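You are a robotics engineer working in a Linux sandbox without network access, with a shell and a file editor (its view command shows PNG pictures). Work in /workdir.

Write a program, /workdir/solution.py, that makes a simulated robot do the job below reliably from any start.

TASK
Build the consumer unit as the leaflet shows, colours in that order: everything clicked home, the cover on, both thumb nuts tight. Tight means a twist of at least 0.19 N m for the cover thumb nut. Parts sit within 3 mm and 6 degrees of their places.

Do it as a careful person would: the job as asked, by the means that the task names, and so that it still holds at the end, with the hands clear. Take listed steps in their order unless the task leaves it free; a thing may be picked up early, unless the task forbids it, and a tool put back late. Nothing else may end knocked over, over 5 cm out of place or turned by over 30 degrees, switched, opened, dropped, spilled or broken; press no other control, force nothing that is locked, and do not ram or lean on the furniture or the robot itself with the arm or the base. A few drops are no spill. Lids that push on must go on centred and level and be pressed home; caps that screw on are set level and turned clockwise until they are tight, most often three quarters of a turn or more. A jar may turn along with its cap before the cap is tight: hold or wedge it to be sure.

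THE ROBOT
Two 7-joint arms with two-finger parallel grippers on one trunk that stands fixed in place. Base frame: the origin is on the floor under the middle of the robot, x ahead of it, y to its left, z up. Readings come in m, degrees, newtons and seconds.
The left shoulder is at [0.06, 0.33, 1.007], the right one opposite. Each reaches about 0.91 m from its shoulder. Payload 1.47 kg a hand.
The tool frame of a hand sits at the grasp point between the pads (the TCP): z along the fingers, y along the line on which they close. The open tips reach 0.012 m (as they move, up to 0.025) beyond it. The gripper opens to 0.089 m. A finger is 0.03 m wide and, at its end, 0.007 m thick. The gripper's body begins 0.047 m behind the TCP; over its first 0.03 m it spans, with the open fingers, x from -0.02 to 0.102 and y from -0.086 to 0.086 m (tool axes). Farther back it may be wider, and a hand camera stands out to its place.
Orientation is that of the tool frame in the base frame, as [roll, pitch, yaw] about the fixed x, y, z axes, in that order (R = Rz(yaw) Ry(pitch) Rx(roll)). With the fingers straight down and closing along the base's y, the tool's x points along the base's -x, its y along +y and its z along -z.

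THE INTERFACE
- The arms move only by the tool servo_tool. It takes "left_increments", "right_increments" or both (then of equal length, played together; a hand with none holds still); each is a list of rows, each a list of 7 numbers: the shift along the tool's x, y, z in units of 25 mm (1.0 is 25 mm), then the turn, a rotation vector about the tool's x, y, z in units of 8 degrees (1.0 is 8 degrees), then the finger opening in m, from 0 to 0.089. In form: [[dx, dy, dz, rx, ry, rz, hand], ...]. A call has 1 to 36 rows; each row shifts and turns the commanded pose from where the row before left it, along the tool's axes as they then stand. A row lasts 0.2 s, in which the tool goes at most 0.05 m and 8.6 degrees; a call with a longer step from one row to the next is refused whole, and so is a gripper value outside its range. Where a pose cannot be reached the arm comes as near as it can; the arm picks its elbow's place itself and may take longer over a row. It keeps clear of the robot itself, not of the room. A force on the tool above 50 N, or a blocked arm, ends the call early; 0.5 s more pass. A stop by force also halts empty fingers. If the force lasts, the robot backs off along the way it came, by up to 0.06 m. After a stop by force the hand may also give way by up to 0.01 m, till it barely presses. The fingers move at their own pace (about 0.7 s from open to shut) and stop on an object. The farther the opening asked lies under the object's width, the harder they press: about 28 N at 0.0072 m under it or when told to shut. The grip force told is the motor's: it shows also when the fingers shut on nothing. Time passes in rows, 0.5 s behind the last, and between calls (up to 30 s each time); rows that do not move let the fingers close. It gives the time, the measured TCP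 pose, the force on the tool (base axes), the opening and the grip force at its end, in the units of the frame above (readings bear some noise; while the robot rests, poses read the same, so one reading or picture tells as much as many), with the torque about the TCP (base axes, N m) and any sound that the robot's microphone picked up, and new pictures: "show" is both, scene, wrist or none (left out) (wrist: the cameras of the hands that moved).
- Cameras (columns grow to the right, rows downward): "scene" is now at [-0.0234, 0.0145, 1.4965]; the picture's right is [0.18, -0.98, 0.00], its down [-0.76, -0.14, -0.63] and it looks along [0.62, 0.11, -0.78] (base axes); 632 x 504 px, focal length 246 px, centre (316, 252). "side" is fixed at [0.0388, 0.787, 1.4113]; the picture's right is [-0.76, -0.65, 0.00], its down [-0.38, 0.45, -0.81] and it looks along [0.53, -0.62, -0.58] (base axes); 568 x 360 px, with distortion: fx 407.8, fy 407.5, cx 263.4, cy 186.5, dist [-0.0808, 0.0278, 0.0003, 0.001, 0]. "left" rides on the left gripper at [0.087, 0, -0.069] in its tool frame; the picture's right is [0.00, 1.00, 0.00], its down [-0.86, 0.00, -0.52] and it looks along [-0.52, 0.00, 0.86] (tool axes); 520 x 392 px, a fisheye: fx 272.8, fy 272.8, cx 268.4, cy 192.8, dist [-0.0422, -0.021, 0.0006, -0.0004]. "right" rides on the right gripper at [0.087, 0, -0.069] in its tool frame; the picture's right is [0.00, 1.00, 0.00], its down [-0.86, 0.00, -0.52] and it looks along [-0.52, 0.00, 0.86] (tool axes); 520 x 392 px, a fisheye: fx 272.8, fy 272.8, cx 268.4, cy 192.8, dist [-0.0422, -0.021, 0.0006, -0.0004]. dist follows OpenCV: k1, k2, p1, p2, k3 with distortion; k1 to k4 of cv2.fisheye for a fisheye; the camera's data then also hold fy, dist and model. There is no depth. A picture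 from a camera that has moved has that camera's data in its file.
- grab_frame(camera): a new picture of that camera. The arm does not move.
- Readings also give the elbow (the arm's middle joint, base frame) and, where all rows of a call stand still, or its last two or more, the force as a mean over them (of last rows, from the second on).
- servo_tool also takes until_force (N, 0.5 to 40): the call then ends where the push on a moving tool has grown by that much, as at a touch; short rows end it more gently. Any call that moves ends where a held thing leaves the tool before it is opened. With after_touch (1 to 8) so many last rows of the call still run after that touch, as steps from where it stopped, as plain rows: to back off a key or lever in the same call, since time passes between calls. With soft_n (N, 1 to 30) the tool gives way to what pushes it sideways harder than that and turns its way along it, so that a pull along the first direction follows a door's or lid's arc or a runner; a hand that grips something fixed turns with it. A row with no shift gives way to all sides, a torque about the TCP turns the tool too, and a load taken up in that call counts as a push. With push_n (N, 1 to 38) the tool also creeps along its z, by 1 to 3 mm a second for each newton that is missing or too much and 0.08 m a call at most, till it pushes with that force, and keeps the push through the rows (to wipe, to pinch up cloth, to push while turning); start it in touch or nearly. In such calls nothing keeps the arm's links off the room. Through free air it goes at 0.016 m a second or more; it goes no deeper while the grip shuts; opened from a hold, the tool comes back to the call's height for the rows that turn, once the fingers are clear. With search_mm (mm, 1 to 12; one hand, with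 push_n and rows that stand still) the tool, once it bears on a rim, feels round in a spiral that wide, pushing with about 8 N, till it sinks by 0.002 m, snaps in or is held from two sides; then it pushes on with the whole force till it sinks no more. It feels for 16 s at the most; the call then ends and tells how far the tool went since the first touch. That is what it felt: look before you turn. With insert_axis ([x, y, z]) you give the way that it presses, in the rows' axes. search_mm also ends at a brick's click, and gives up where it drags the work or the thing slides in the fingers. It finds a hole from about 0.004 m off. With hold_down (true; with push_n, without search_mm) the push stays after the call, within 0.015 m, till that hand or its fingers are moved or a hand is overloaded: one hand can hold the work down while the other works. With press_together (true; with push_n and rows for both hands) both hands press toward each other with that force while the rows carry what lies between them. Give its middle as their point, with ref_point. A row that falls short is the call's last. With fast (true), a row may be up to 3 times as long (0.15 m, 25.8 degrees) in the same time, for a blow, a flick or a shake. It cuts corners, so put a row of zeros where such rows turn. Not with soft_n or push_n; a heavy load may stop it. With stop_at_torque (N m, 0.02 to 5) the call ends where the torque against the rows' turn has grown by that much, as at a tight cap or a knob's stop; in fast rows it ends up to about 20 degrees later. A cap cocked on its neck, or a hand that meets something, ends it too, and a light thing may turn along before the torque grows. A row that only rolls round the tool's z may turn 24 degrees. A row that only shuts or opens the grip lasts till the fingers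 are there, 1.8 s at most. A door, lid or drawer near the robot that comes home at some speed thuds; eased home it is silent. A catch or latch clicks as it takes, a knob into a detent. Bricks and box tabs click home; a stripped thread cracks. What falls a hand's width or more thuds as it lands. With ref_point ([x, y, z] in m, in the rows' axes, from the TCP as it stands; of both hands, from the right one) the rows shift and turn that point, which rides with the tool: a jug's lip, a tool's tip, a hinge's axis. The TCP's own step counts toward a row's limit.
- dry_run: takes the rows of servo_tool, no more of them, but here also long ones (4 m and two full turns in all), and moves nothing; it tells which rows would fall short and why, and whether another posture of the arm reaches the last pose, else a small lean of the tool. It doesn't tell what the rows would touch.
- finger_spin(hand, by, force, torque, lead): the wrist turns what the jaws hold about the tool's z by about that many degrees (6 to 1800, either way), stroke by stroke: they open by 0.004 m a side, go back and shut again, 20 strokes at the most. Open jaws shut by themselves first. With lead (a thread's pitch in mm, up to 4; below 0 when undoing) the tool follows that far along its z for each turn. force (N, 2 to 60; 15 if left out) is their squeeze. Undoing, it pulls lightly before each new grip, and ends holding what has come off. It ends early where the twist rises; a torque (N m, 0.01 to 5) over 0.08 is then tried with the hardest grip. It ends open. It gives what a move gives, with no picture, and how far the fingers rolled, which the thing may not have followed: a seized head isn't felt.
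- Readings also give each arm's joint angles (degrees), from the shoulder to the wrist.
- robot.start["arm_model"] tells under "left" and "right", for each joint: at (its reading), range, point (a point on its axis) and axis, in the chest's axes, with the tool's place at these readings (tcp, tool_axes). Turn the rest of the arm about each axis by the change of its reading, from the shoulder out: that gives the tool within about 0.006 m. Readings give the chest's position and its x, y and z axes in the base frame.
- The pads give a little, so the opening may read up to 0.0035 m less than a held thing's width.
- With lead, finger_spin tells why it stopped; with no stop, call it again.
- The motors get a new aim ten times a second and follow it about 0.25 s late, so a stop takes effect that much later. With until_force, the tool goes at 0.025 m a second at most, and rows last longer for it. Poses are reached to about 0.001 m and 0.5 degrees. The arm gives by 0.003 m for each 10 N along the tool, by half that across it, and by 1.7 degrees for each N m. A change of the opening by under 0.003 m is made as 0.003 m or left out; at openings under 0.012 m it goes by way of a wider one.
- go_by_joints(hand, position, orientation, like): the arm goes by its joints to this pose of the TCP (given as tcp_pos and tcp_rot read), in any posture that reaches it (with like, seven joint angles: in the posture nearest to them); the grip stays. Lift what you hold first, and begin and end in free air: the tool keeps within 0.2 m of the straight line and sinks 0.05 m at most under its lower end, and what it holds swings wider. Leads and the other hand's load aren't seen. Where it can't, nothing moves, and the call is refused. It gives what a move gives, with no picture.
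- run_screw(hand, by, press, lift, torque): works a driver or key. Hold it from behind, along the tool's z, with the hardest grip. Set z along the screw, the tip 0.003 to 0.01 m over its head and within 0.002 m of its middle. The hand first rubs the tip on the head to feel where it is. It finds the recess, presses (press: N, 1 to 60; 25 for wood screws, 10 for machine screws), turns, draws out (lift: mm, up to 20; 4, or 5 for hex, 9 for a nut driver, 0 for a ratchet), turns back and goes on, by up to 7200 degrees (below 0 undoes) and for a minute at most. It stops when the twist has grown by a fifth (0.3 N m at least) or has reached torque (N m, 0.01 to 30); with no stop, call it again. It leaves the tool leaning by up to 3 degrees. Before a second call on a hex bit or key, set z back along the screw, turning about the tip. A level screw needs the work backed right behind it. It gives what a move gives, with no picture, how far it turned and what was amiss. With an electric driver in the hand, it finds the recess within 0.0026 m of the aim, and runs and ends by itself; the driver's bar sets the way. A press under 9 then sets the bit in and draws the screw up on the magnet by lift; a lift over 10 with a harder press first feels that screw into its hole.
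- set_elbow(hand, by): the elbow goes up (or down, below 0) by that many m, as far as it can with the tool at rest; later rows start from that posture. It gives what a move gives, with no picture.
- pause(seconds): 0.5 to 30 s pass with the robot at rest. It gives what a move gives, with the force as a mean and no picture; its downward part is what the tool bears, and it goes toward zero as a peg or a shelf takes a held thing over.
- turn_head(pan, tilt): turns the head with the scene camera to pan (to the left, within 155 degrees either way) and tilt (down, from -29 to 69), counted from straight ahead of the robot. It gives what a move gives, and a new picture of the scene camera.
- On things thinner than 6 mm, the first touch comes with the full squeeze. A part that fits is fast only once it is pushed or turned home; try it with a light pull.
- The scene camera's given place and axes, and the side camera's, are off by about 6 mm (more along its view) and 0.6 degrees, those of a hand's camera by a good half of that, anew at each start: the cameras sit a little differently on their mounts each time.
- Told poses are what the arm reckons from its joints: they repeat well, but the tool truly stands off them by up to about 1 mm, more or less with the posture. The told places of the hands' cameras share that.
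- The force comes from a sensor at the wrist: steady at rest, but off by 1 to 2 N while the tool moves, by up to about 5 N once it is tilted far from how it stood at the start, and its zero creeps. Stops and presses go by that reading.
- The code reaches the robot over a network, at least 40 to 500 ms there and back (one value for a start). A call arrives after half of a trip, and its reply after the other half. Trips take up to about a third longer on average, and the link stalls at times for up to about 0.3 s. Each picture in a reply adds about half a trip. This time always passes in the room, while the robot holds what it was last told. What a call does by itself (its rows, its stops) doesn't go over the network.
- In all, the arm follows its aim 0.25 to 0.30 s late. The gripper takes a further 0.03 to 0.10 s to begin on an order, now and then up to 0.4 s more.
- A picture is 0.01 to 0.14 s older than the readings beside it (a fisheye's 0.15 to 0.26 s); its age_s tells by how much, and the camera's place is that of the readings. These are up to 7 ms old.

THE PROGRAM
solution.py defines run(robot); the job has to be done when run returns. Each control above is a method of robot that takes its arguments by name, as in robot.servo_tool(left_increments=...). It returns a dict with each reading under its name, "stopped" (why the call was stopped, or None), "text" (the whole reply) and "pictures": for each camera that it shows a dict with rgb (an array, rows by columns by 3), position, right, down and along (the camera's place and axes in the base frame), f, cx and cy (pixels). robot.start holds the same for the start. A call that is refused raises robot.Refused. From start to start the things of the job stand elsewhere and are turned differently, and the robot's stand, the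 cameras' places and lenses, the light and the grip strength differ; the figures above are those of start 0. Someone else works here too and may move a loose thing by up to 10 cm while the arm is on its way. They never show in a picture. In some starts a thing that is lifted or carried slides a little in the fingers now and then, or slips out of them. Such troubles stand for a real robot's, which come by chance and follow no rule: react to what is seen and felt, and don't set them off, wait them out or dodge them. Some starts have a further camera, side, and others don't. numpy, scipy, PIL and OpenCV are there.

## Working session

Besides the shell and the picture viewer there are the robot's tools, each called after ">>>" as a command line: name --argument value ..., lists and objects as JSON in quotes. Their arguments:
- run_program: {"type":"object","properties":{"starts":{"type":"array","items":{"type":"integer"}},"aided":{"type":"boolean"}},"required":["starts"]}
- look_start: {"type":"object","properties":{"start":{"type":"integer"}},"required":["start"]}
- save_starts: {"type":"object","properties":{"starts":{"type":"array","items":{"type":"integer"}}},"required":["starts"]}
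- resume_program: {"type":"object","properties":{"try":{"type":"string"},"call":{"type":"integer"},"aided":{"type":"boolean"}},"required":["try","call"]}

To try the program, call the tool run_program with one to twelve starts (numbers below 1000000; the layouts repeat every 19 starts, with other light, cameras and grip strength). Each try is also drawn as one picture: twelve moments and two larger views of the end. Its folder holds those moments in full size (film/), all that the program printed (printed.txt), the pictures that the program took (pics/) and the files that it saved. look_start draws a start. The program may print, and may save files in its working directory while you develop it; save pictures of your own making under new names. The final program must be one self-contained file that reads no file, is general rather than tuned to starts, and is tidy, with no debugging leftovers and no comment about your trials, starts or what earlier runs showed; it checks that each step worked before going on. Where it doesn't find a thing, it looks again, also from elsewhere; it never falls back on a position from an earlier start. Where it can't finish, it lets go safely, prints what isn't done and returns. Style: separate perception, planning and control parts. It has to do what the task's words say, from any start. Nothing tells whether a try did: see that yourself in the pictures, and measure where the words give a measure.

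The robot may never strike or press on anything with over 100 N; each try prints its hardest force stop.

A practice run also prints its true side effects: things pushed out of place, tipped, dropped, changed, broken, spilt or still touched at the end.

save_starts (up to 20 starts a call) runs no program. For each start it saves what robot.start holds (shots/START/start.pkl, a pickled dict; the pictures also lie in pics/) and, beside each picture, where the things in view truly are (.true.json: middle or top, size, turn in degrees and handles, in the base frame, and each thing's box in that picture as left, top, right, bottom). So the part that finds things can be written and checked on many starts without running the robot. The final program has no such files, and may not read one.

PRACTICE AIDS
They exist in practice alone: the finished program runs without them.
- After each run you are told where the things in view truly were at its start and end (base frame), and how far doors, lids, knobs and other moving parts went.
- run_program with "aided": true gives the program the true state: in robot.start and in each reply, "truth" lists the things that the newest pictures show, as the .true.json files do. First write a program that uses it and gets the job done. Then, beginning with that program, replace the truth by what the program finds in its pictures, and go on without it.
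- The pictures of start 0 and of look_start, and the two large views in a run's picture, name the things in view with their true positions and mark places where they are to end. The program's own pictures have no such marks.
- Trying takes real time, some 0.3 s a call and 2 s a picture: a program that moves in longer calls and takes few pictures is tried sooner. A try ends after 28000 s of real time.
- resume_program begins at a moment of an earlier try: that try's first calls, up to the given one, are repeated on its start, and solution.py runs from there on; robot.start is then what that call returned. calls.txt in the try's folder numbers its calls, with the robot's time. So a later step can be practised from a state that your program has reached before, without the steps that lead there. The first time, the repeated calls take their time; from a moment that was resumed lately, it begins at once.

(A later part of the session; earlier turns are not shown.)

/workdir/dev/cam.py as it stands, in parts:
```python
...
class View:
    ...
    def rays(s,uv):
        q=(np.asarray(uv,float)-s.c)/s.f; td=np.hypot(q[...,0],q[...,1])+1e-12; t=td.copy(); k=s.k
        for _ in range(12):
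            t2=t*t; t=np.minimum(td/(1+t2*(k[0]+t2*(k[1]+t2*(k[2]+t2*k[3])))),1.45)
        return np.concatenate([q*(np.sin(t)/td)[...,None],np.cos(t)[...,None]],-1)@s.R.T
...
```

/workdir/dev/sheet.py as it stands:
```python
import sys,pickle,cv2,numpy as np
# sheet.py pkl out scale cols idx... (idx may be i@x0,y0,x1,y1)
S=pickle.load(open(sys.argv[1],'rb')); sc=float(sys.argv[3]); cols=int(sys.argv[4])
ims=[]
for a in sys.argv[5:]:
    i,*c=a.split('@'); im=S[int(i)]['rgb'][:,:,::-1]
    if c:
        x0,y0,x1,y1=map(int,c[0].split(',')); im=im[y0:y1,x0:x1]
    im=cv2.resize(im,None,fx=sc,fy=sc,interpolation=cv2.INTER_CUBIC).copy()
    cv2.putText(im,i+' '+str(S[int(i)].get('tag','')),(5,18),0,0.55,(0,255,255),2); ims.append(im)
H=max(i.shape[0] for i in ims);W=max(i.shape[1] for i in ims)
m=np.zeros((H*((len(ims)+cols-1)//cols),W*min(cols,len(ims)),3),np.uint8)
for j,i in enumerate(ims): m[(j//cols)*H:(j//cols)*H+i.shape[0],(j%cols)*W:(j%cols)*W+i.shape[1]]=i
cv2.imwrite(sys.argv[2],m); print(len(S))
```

```bash
cd /workdir; python dev/sheet.py runs/012_start3/shots.pkl v/a.png 0.9 4 0 1 2 3 4 5 6 7 8 9 10 11 12 13 14 15; cat /tmp/all.txt | head -80
```

```text
16
== start 0
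   blanking plate [0.649, -0.352, 0.75] [0.017, 0.052, 0.02] 117.0 0 [0.74, 0.76] 
   blue breaker [0.769, -0.136, 0.778] [0.018, 0.082, 0.077] -99.0 0 [0.74, 0.817] 
   cable grommet [0.502, 0.157, 0.751] [0.027, 0.027, 0.022] 69.0 0 [0.74, 0.762] 
   cable grommet [0.51, -0.212, 0.751] [0.027, 0.027, 0.022] -174.0 0 [0.74, 0.762] 
   consumer unit cover [0.676, 0.468, 0.761] [0.29, 0.19, 0.042] -16.0 0 [0.74, 0.782] 
   cover thumb nut [0.458, 0.388, 0.747] [0.023, 0.023, 0.014] 21.0 0 [0.74, 0.754] 
   earth bar [0.524, 0.243, 0.747] [0.08, 0.014, 0.024] -156.0 90 [0.74, 0.754] 
   earth leakage module [0.598, -0.272, 0.758] [0.036, 0.082, 0.077] -102.0 90 [0.74, 0.775] 
   green breaker [0.535, -0.146, 0.778] [0.018, 0.082, 0.077] -89.0 0 [0.74, 0.817] 
   green breaker [0.585, -0.102, 0.778] [0.018, 0.082, 0.077] -95.0 0 [0.74, 0.817] 
   main switch module [0.856, -0.231, 0.758] [0.036, 0.082, 0.077] 140.0 90 [0.74, 0.775] 
   neutral bar [0.558, 0.076, 0.747] [0.08, 0.014, 0.024] -169.0 90 [0.74, 0.754] 
   purple breaker [0.598, -0.038, 0.778] [0.018, 0.082, 0.077] -103.0 0 [0.74, 0.817] 
   purple breaker [0.654, -0.14, 0.778] [0.018, 0.082, 0.077] -91.0 0 [0.74, 0.817] 
   surge module [0.746, -0.321, 0.749] [0.018, 0.082, 0.068] -78.0 90 [0.74, 0.758] 
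   yellow breaker [0.705, -0.194, 0.778] [0.018, 0.082, 0.077] -99.0 0 [0.74, 0.817] 
== start 1
   blanking plate [0.742, -0.432, 0.75] [0.017, 0.052, 0.02] -39.0 0 [0.74, 0.76] 
   blue breaker [0.808, -0.198, 0.778] [0.018, 0.082, 0.077] -109.0 0 [0.74, 0.817] 
   cable grommet [0.721, -0.211, 0.751] [0.027, 0.027, 0.022] -102.0 0 [0.74, 0.762] 
   cable grommet [0.749, -0.348, 0.751] [0.027, 0.027, 0.022] -109.0 0 [0.74, 0.762] 
   consumer unit cover [0.638, 0.415, 0.761] [0.29, 0.19, 0.042] -82.0 0 [0.74, 0.782] 
   cover thumb nut [0.469, 0.067, 0.747] [0.023, 0.023, 0.014] 131.0 0 [0.74, 0.754] 
   earth bar [0.707, -0.142, 0.747] [0.08, 0.014, 0.024] -168.0 90 [0.74, 0.754] 
   earth leakage module [0.631, -0.409, 0.758] [0.036, 0.082, 0.077] 79.0 90 [0.74, 0.775] 
   green breaker [0.585, -0.281, 0.778] [0.018, 0.082, 0.077] -87.0 0 [0.74, 0.817] 
   green breaker [0.645, -0.189, 0.778] [0.018, 0.082, 0.077] -93.0 0 [0.74, 0.817] 
   main switch module [0.822, -0.086, 0.778] [0.036, 0.082, 0.077] 155.0 0 [0.74, 0.817] 
   neutral bar [0.51, -0.018, 0.747] [0.08, 0.014, 0.024] -76.0 90 [0.74, 0.754] 
   purple breaker [0.522, -0.194, 0.778] [0.018, 0.082, 0.077] -74.0 0 [0.74, 0.817] 
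   purple breaker [0.639, -0.232, 0.778] [0.018, 0.082, 0.077] -100.0 0 [0.74, 0.817] 
   surge module [0.836, -0.312, 0.749] [0.018, 0.082, 0.068] -57.0 90 [0.74, 0.758] 
   yellow breaker [0.699, -0.286, 0.778] [0.018, 0.082, 0.077] -97.0 0 [0.74, 0.817] 
== start 2
   blanking plate [0.497, -0.299, 0.75] [0.017, 0.052, 0.02] -116.0 0 [0.74, 0.76] 
   blue breaker [0.763, -0.23, 0.778] [0.018, 0.082, 0.077] -93.0 0 [0.74, 0.817] 
   cable grommet [0.507, -0.36, 0.751] [0.027, 0.027, 0.022] 148.0 0 [0.74, 0.762] 
   cable grommet [0.588, 0.2, 0.751] [0.027, 0.027, 0.022] -145.0 0 [0.74, 0.762] 
   consumer unit cover [0.667, 0.457, 0.761] [0.29, 0.19, 0.042] 179.0 0 [0.74, 0.782] 
   cover thumb nut [0.781, 0.28, 0.747] [0.023, 0.023, 0.014] -99.0 0 [0.74, 0.754] 
   earth bar [0.503, -0.056, 0.747] [0.08, 0.014, 0.024] -9.0 90 [0.74, 0.754] 
   earth leakage module [0.831, -0.416, 0.758] [0.036, 0.082, 0.077] -113.0 90 [0.74, 0.775] 
   green breaker [0.526, -0.24, 0.778] [0.018, 0.082, 0.077] -90.0 0 [0.74, 0.817] 
   green breaker [0.614, -0.173, 0.778] [0.018, 0.082, 0.077] -108.0 0 [0.74, 0.817] 
   main switch module [0.774, -0.162, 0.758] [0.036, 0.082, 0.077] -179.0 90 [0.74, 0.775] 
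   neutral bar [0.518, 0.086, 0.747] [0.08, 0.014, 0.024] 169.0 90 [0.74, 0.754] 
   purple breaker [0.513, -0.189, 0.778] [0.018, 0.082, 0.077] -68.0 0 [0.74, 0.817] 
   purple breaker [0.636, -0.233, 0.778] [0.018, 0.082, 0.077] -86.0 0 [0.74, 0.817] 
   surge module [0.713, -0.355, 0.749] [0.018, 0.082, 0.068] 2.0 90 [0.74, 0.758] 
   yellow breaker [0.716, -0.282, 0.778] [0.018, 0.082, 0.077] -90.0 0 [0.74, 0.817] 
== start 3
   blanking plate [0.786, -0.343, 0.75] [0.017, 0.052, 0.02] 42.0 0 [0.74, 0.76] 
   blue breaker [0.806, -0.171, 0.778] [0.018, 0.082, 0.077] -102.0 0 [0.74, 0.817] 
   cable grommet [0.532, 0.155, 0.751] [0.027, 0.027, 0.022] -77.0 0 [0.74, 0.762] 
   cable grommet [0.534, -0.094, 0.751] [0.027, 0.027, 0.022] -158.0 0 [0.74, 0.762] 
   consumer unit cover [0.67, 0.416, 0.761] [0.29, 0.19, 0.042] 5.0 0 [0.74, 0.782] 
   cover thumb nut [0.525, 0.076, 0.747] [0.023, 0.023, 0.014] 116.0 0 [0.74, 0.754] 
   earth bar [0.781, 0.262, 0.747] [0.08, 0.014, 0.024] -17.0 90 [0.74, 0.754] 
   earth leakage module [0.467, -0.304, 0.758] [0.036, 0.082, 0.077] 80.0 90 [0.74, 0.775] 
   green breaker [0.521, -0.204, 0.778] [0.018, 0.082, 0.077] -85.0 0 [0.74, 0.817] 
   green breaker [0.706, -0.126, 0.778] [0.018, 0.082, 0.077] -78.0 0 [0.74, 0.817] 
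   main switch module [0.817, 0.009, 0.778] [0.036, 0.082, 0.077] -12.0 0 [0.74, 0.817] 
   neutral bar [0.484, 0.229, 0.747] [0.08, 0.014, 0.024] -69.0 90 [0.74, 0.754] 
   purple breaker [0.541, -0.14, 0.778] [0.018, 0.082, 0.077] -92.0 0 [0.74, 0.817] 
   purple breaker [0.629, -0.184, 0.778] [0.018, 0.082, 0.077] -101.0 0 [0.74, 0.817] 
   surge module [0.605, -0.36, 0.749] [0.018, 0.082, 0.068] 156.0 90 [0.74, 0.758] 
   yellow breaker [0.662, -0.241, 0.778] [0.018, 0.082, 0.077] -113.0 0 [0.74, 0.817] 
== start 4
   blanking plate [0.487, -0.397, 0.75] [0.017, 0.052, 0.02] -172.0 0 [0.74, 0.76] 
   blue breaker [0.722, -0.343, 0.778] [0.018, 0.082, 0.077] -57.0 0 [0.74, 0.817] 
   cable grommet [0.769, -0.075, 0.751] [0.027, 0.027, 0.022] 132.0 0 [0.74, 0.762] 
   cable grommet [0.779, -0.143, 0.751] [0.027, 0.027, 0.022] -88.0 0 [0.74, 0.762] 
   consumer unit cover [0.609, 0.296, 0.761] [0.29, 0.19, 0.042] -148.0 0 [0.74, 0.782] 
   cover thumb nut [0.426, -0.097, 0.747] [0.023, 0.023, 0.014] 149.0 0 [0.74, 0.754] 
   earth bar [0.441, 0.081, 0.747] [0.08, 0.014, 0.024] -59.0 90 [0.74, 0.754] 
   earth leakage module [0.673, -0.457, 0.758] [0.036, 0.082, 0.077] 81.0 90 [0.74, 0.775] 
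   green breaker [0.492, -0.264, 0.778] [0.018, 0.082, 0.077] -94.0 0 [0.74, 0.817] 
   green breaker [0.595, -0.241, 0.778] [0.018, 0.082, 0.077] -85.0 0 [0.74, 0.817] 
   main switch module [0.735, -0.228, 0.758] [0.036, 0.082, 0.077] -23.0 90 [0.74, 0.775] 
```

View /workdir/v/a.png

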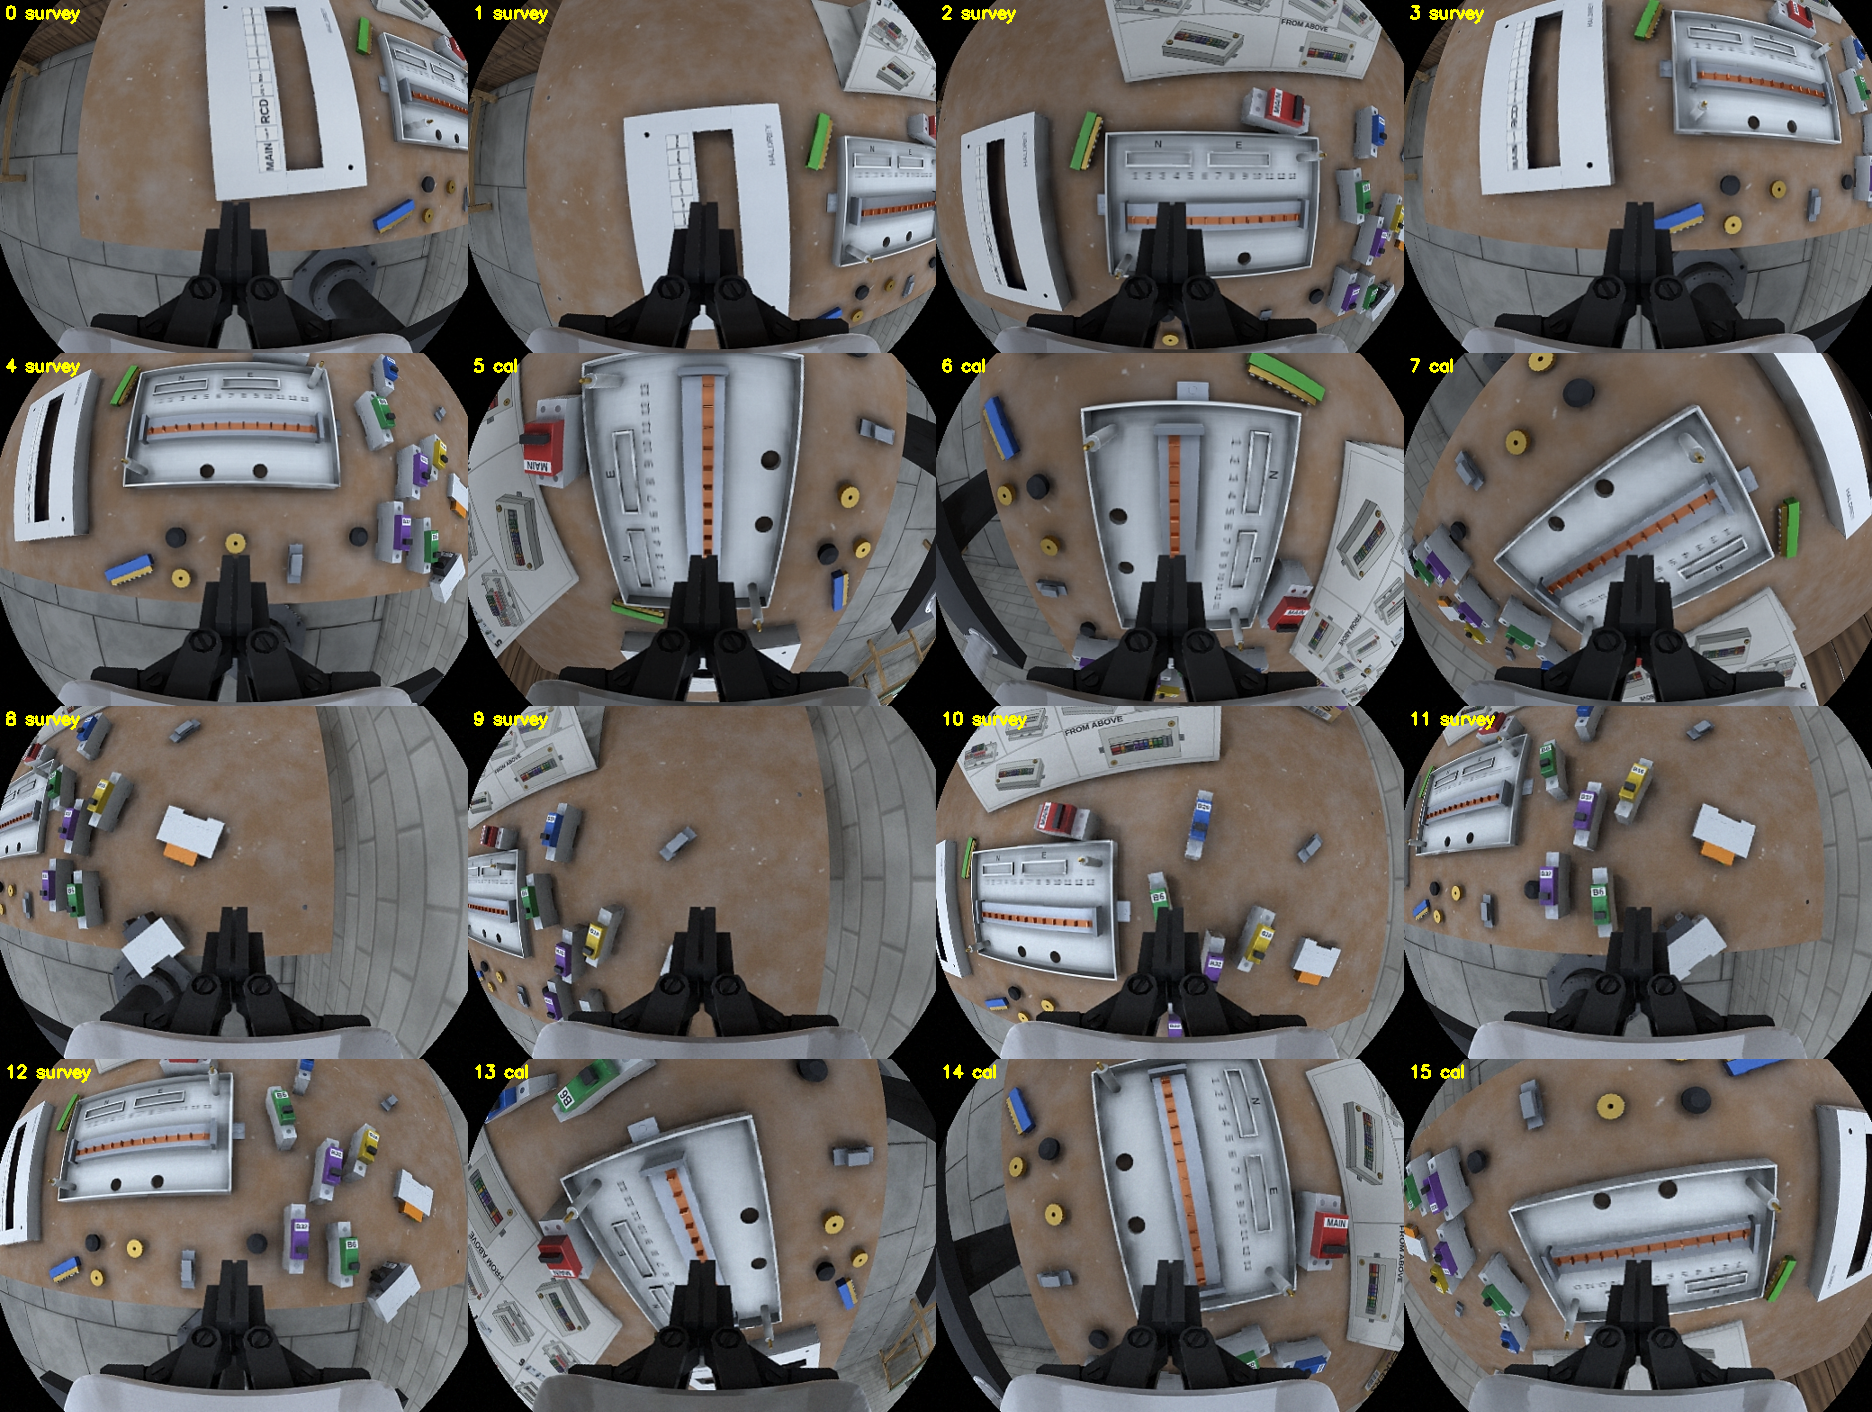

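```bash
cd /workdir; mkdir -p data; for i in 0 1 2 3 4 5 6 7 8 9; do cp runs/012_start$i/shots.pkl data/s$i.pkl; done; for i in 10 11 12 13 14 15 16 17 18; do cp runs/013_start$i/shots.pkl data/s$i.pkl; done
cat > /tmp/m.py <<'E'
import pickle,cv2,numpy as np,sys
k=int(sys.argv[1]); ims=[]
for i in range(19):
    S=pickle.load(open(f'data/s{i}.pkl','rb')); im=S[k]['rgb'][:330,30:490,::-1].copy(); cv2.putText(im,f'{i} n{len(S)}',(5,18),0,0.6,(0,255,255),2); ims.append(im)
ims.append(0*ims[0])
cv2.imwrite(sys.argv[2],np.vstack([np.hstack(ims[j:j+4]) for j in range(0,20,4)]))
E
python /tmp/m.py 4 v/a.png; python /tmp/m.py 11 v/b.png
```

```text
(no output)
```

View /workdir/v/a.png

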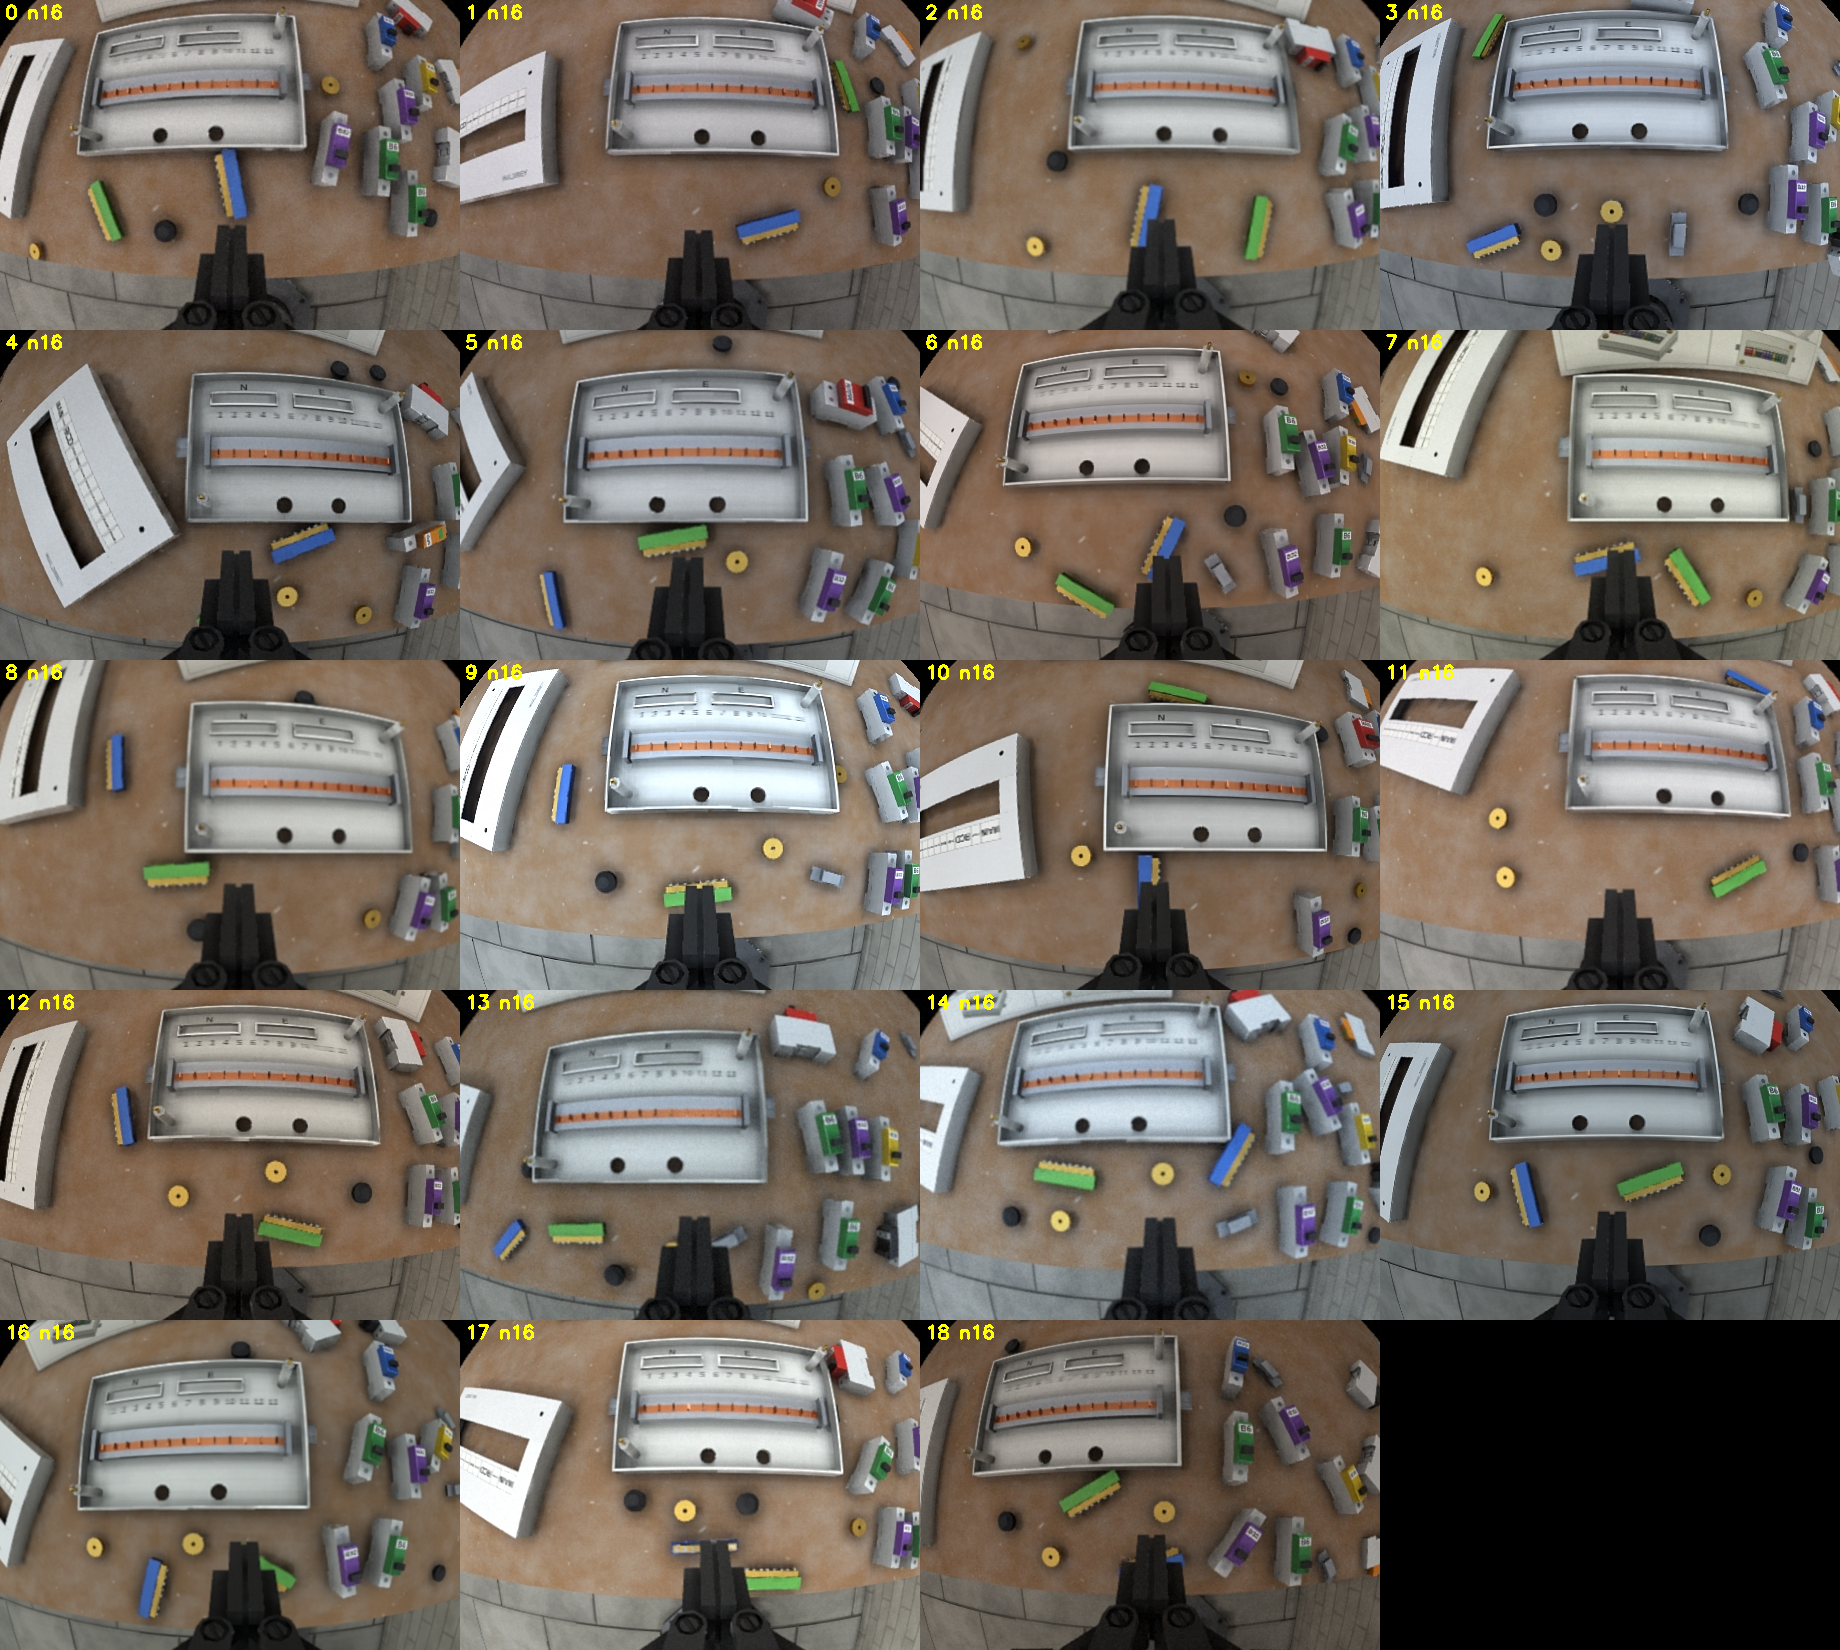

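View /workdir/v/b.png

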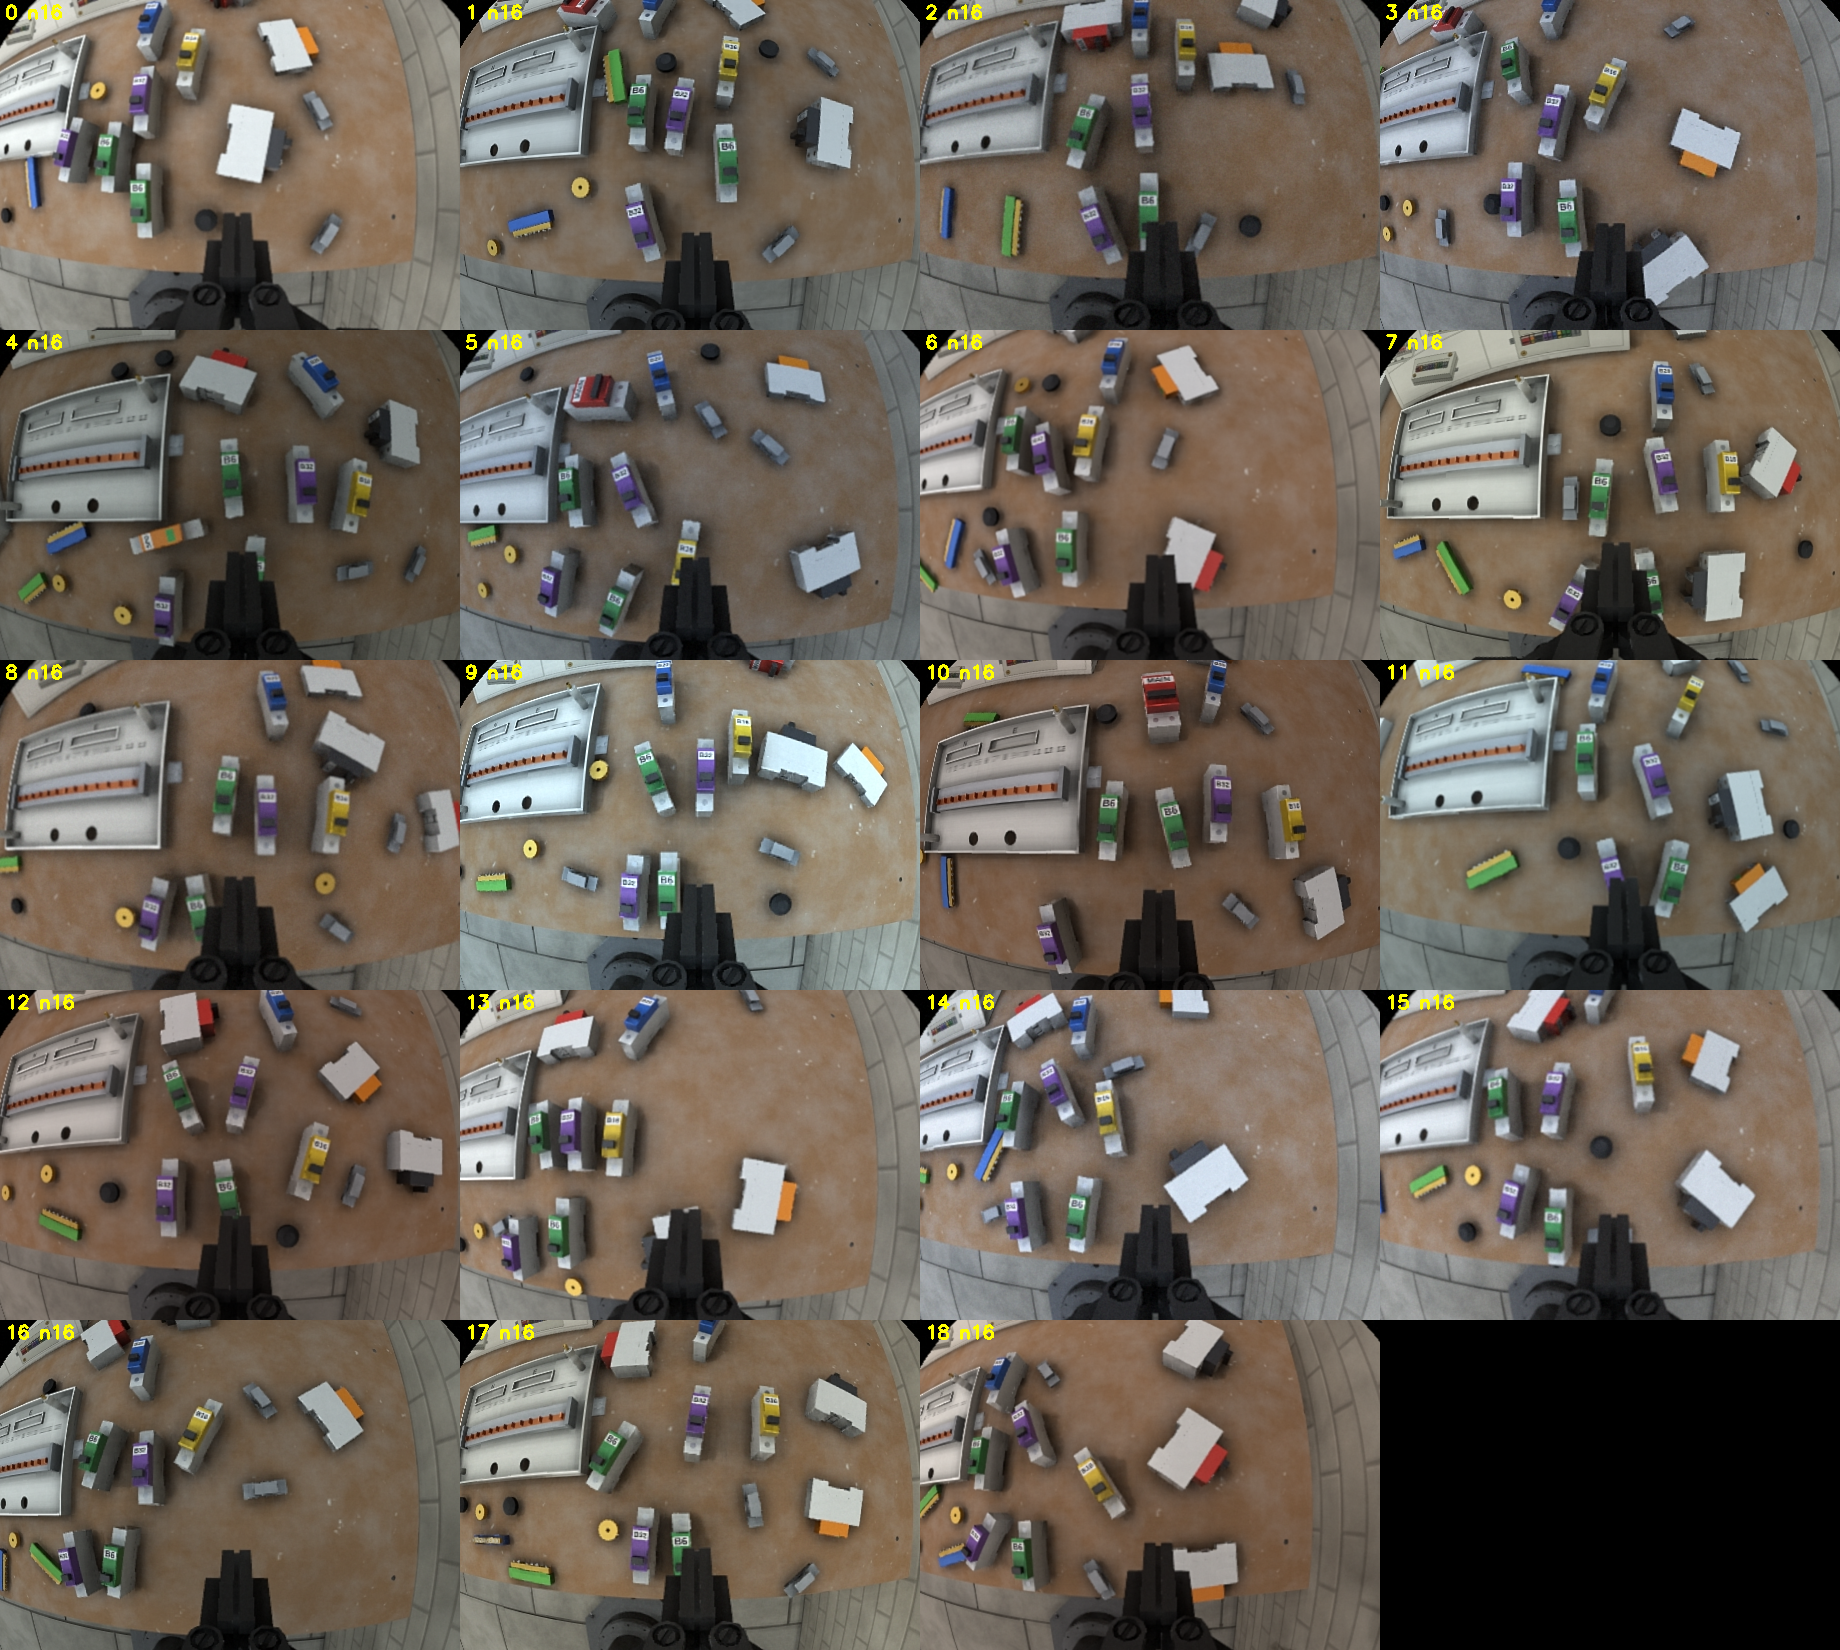

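```bash
mkdir -p /workdir/src && cd /workdir && cat > src/a_geometry.py <<'E'
"""Assembles a consumer unit with a two-armed robot.

The file has five parts: geometry and part models, perception, planning, control, and the job itself.
Lengths are in millimetres, angles in degrees and poses are 4 x 4 matrices in the robot's base frame.
"""
import itertools
from dataclasses import dataclass, field
from functools import lru_cache

import cv2
import numpy as np
from scipy.spatial.transform import Rotation

# ======================================================================================================
# Geometry
# ======================================================================================================

X, Y, Z = np.eye(3)


def shift(x=0.0, y=0.0, z=0.0):
    pose = np.eye(4)
    pose[:3, 3] = x, y, z
    return pose


def turn(axis, degrees=1.0):
    pose = np.eye(4)
    pose[:3, :3] = Rotation.from_rotvec(np.asarray(axis, float) * degrees, degrees=True).as_matrix()
    return pose


def nudge(values):
    """The pose given by a shift (first three values) and a rotation vector (last three)."""
    return shift(*values[:3]) @ turn(values[3:])


def pose_from(position, axes):
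    """A pose from a position and nearly orthogonal axes (columns)."""
    u, _, vt = np.linalg.svd(axes)
    pose = shift(*position)
    pose[:3, :3] = u @ vt
    return pose


def invert(pose):
    return np.linalg.inv(pose)


def carry(pose, points):
    """Points given in the frame of a pose, in the frame that the pose is given in."""
    return points @ np.swapaxes(pose[..., :3, :3], -1, -2) + pose[..., None, :3, 3]


def unit(vectors):
    return vectors / (np.linalg.norm(vectors, axis=-1, keepdims=True) + 1e-12)


def rotation_vector(pose):
    return Rotation.from_matrix(pose[..., :3, :3]).as_rotvec(degrees=True)


def apart(a, b):
    """Distance and angle between two poses."""
    between = invert(a) @ b
    return np.linalg.norm(between[:3, 3]), np.linalg.norm(rotation_vector(between))


def spun(pose, degrees):
    """A pose turned about the vertical through its own origin."""
    return shift(*pose[:3, 3]) @ turn(Z, degrees) @ shift(*-pose[:3, 3]) @ pose


def grid(*axes):
    return np.stack(np.meshgrid(*axes, indexing='ij'), -1).reshape(-1, len(axes))


class Solid:
    """A convex solid of one colour between two parallel polygons with matching corners."""

    def __init__(self, lower, upper, colour):
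        self.lower, self.upper, self.colour = np.array(lower, float), np.array(upper, float), colour
        self.corners = np.vstack([self.lower, self.upper])
        self.centre = self.corners.mean(0)
        self.radius = np.linalg.norm(self.corners - self.centre, axis=1).max()
        rim = np.roll(self.lower, -1, 0) - self.lower
        cap = np.cross(rim[0], rim[1])
        normals = unit(np.vstack([np.cross(rim, self.upper - self.lower), cap, cap]))
        anchors = np.vstack([self.lower, self.lower[0], self.upper[0]])
        self.normals = normals * np.sign(((anchors - self.centre) * normals).sum(1))[:, None]
        self.offsets = (self.normals * anchors).sum(1)

    def moved(self, pose):
        return Solid(carry(pose, self.lower), carry(pose, self.upper), self.colour)

    def edges(self):
        pairs = [(ring, np.roll(ring, -1, 0)) for ring in (self.lower, self.upper)] + [(self.lower, self.upper)]
        return [edge for starts, ends in pairs for edge in zip(starts, ends)]

    def contains(self, points, margin=0.0):
        return (points @ self.normals.T < self.offsets + margin).all(-1)

    def cast(self, origins, rays):
        """Distance along each ray to the solid (infinite where it misses) and the normal there."""
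        speed = self.normals @ rays.T
        speed[np.abs(speed) < 1e-9] = 1e-9
        reach = (self.offsets[:, None] - self.normals @ np.atleast_2d(origins).T) / speed
        entering = np.where(speed < 0, reach, -np.inf)
        entry, leave = entering.max(0), np.where(speed > 0, reach, np.inf).min(0)
        return np.where((entry < leave) & (entry > 0), entry, np.inf), self.normals[entering.argmax(0)]


def box(xs, ys, zs, colour):
    """A box from its three ranges; a single number stands for the range from minus that to plus that."""
    (x0, x1), (y0, y1) = ((-r, r) if np.isscalar(r) else r for r in (xs, ys))
    return Solid(*([(x0, y0, z), (x1, y0, z), (x1, y1, z), (x0, y1, z)] for z in zs), colour)


def drum(radii, zs, colour, at=(0, 0)):
    """An upright cylinder, or a cone's frustum if two radii are given."""
    angles = np.arange(16) * np.pi / 8
    circle = np.c_[np.cos(angles), np.sin(angles)] * 1.013
    rings = [np.c_[circle * r + at, np.full(16, z)] for r, z in zip(np.broadcast_to(radii, 2), zs)]
    return Solid(*rings, colour)


def frame_of(outer, inner, zs, colour):
    """Four boxes round a rectangular opening; both rectangles are given as (x0, x1, y0, y1)."""
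    (x0, x1, y0, y1), (u0, u1, v0, v1) = outer, inner
    return [box((x0, x1), (y0, v0), zs, colour), box((x0, x1), (v1, y1), zs, colour),
            box((x0, u0), (y0, y1), zs, colour), box((u1, x1), (y0, y1), zs, colour)]


class Shape:
    """A union of solids."""

    def __init__(self, solids):
        self.solids = solids
        self.corners = np.vstack([solid.corners for solid in solids])
        self.centre = (self.corners.min(0) + self.corners.max(0)) / 2
        self.radius = np.linalg.norm(self.corners - self.centre, axis=1).max()

    @lru_cache(maxsize=None)
    def edge_samples(self, spacing):
        """Points on the edges and the edges' directions there."""
        points, directions = [], []
        for start, end in (edge for solid in self.solids for edge in solid.edges()):
            length = np.linalg.norm(end - start)
            if length > 0.8:
                count = max(1, round(length / spacing))
                points.append(start + np.outer((np.arange(count) + 0.5) / count, end - start))
                directions.append(np.tile((end - start) / length, (count, 1)))
        return np.vstack(points), np.vstack(directions)

    def contains(self, points, margin=0.0):
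        return np.any([solid.contains(points, margin) for solid in self.solids], 0)

    def cast(self, origin, rays):
        """Distance, colour and normal of the first surface on each ray from one origin."""
        depth, colour, normal = np.full(len(rays), np.inf), np.zeros(len(rays), int), np.zeros((len(rays), 3))
        near = rays_towards(self, origin, rays)
        near_rays = rays[near]
        for solid in self.solids if len(near) else ():
            aimed = near[rays_towards(solid, origin, near_rays)]
            distance, facing = solid.cast(origin, rays[aimed])
            first = distance < depth[aimed] - 1e-6
            hit = aimed[first]
            depth[hit], colour[hit], normal[hit] = distance[first], solid.colour, facing[first]
        return depth, colour, normal


def rays_towards(body, origin, rays):
    """Indices of the rays that meet a body's bounding sphere."""
    offset = body.centre - origin
    beyond = offset @ offset - body.radius ** 2
    return np.flatnonzero(rays @ offset > np.sqrt(beyond)) if beyond > 0 else np.arange(len(rays))

E
cat > /tmp/wb.py <<'E'
import pickle,numpy as np,cv2
np.set_printoptions(precision=2,suppress=True,linewidth=200)
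for i in (0,3,4,9,10,14):
    S=pickle.load(open(f'data/s{i}.pkl','rb'))
    if i==0: print({k:(v if not hasattr(v,'shape') else v.shape) for k,v in S[0].items() if k!='tcp'})
    for h in (0,8):
        o=[]
        for d in S[h:h+8]:
            im=d['rgb'][:300].reshape(-1,3).astype(float); m=im.min(1); a,b=np.percentile(m,[96,99]); w=im[(m>=a)&(m<=b)].mean(0)
            o.append(np.round(w).astype(int).tolist())
        print(i,h,o)
E
python /tmp/wb.py
```

```text
{'position': (3,), 'right': (3,), 'down': (3,), 'along': (3,), 'f': 272.8, 'cx': 268.4, 'cy': 192.8, 'fy': 272.8, 'dist': (4,), 'model': 'fisheye', 'age_s': 0.194, 'rgb': (392, 520, 3), 'hand': 'left', 'tag': 'survey', 'gap': 0.0, 'truth': None}
0 0 [[209, 205, 203], [214, 210, 209], [223, 220, 219], [211, 208, 207], [211, 207, 206], [183, 181, 179], [177, 175, 172], [198, 195, 194]]
0 8 [[230, 235, 234], [219, 226, 228], [225, 230, 228], [226, 233, 234], [226, 232, 231], [217, 223, 222], [238, 244, 242], [229, 235, 233]]
3 0 [[200, 209, 219], [195, 205, 218], [177, 186, 196], [202, 212, 223], [201, 211, 224], [174, 184, 196], [178, 186, 195], [219, 230, 243]]
3 8 [[195, 208, 223], [174, 181, 190], [203, 215, 228], [182, 193, 207], [207, 218, 231], [180, 191, 202], [177, 187, 198], [210, 221, 234]]
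4 0 [[176, 180, 184], [166, 170, 174], [173, 177, 181], [185, 190, 193], [194, 199, 203], [166, 170, 173], [183, 187, 189], [182, 186, 188]]
4 8 [[162, 170, 169], [167, 174, 172], [167, 175, 172], [153, 160, 158], [183, 192, 191], [162, 169, 167], [183, 192, 191], [175, 183, 182]]
9 0 [[251, 255, 255], [220, 234, 245], [254, 255, 255], [248, 255, 255], [254, 255, 255], [242, 254, 255], [233, 248, 252], [234, 249, 254]]
9 8 [[210, 236, 248], [209, 235, 247], [227, 253, 254], [217, 244, 252], [245, 255, 255], [226, 252, 254], [226, 250, 253], [254, 255, 255]]
10 0 [[239, 241, 242], [189, 192, 193], [191, 193, 195], [226, 228, 229], [216, 219, 221], [190, 192, 191], [201, 203, 205], [192, 195, 197]]
10 8 [[164, 158, 155], [163, 156, 152], [198, 192, 188], [173, 168, 163], [197, 190, 186], [170, 164, 161], [178, 172, 167], [184, 177, 174]]
14 0 [[244, 252, 254], [239, 251, 254], [245, 254, 254], [232, 243, 249], [222, 234, 242], [194, 209, 220], [208, 224, 234], [197, 210, 219]]
14 8 [[214, 224, 236], [187, 197, 208], [217, 227, 239], [213, 224, 237], [219, 229, 240], [193, 201, 211], [194, 202, 211], [224, 232, 241]]
```

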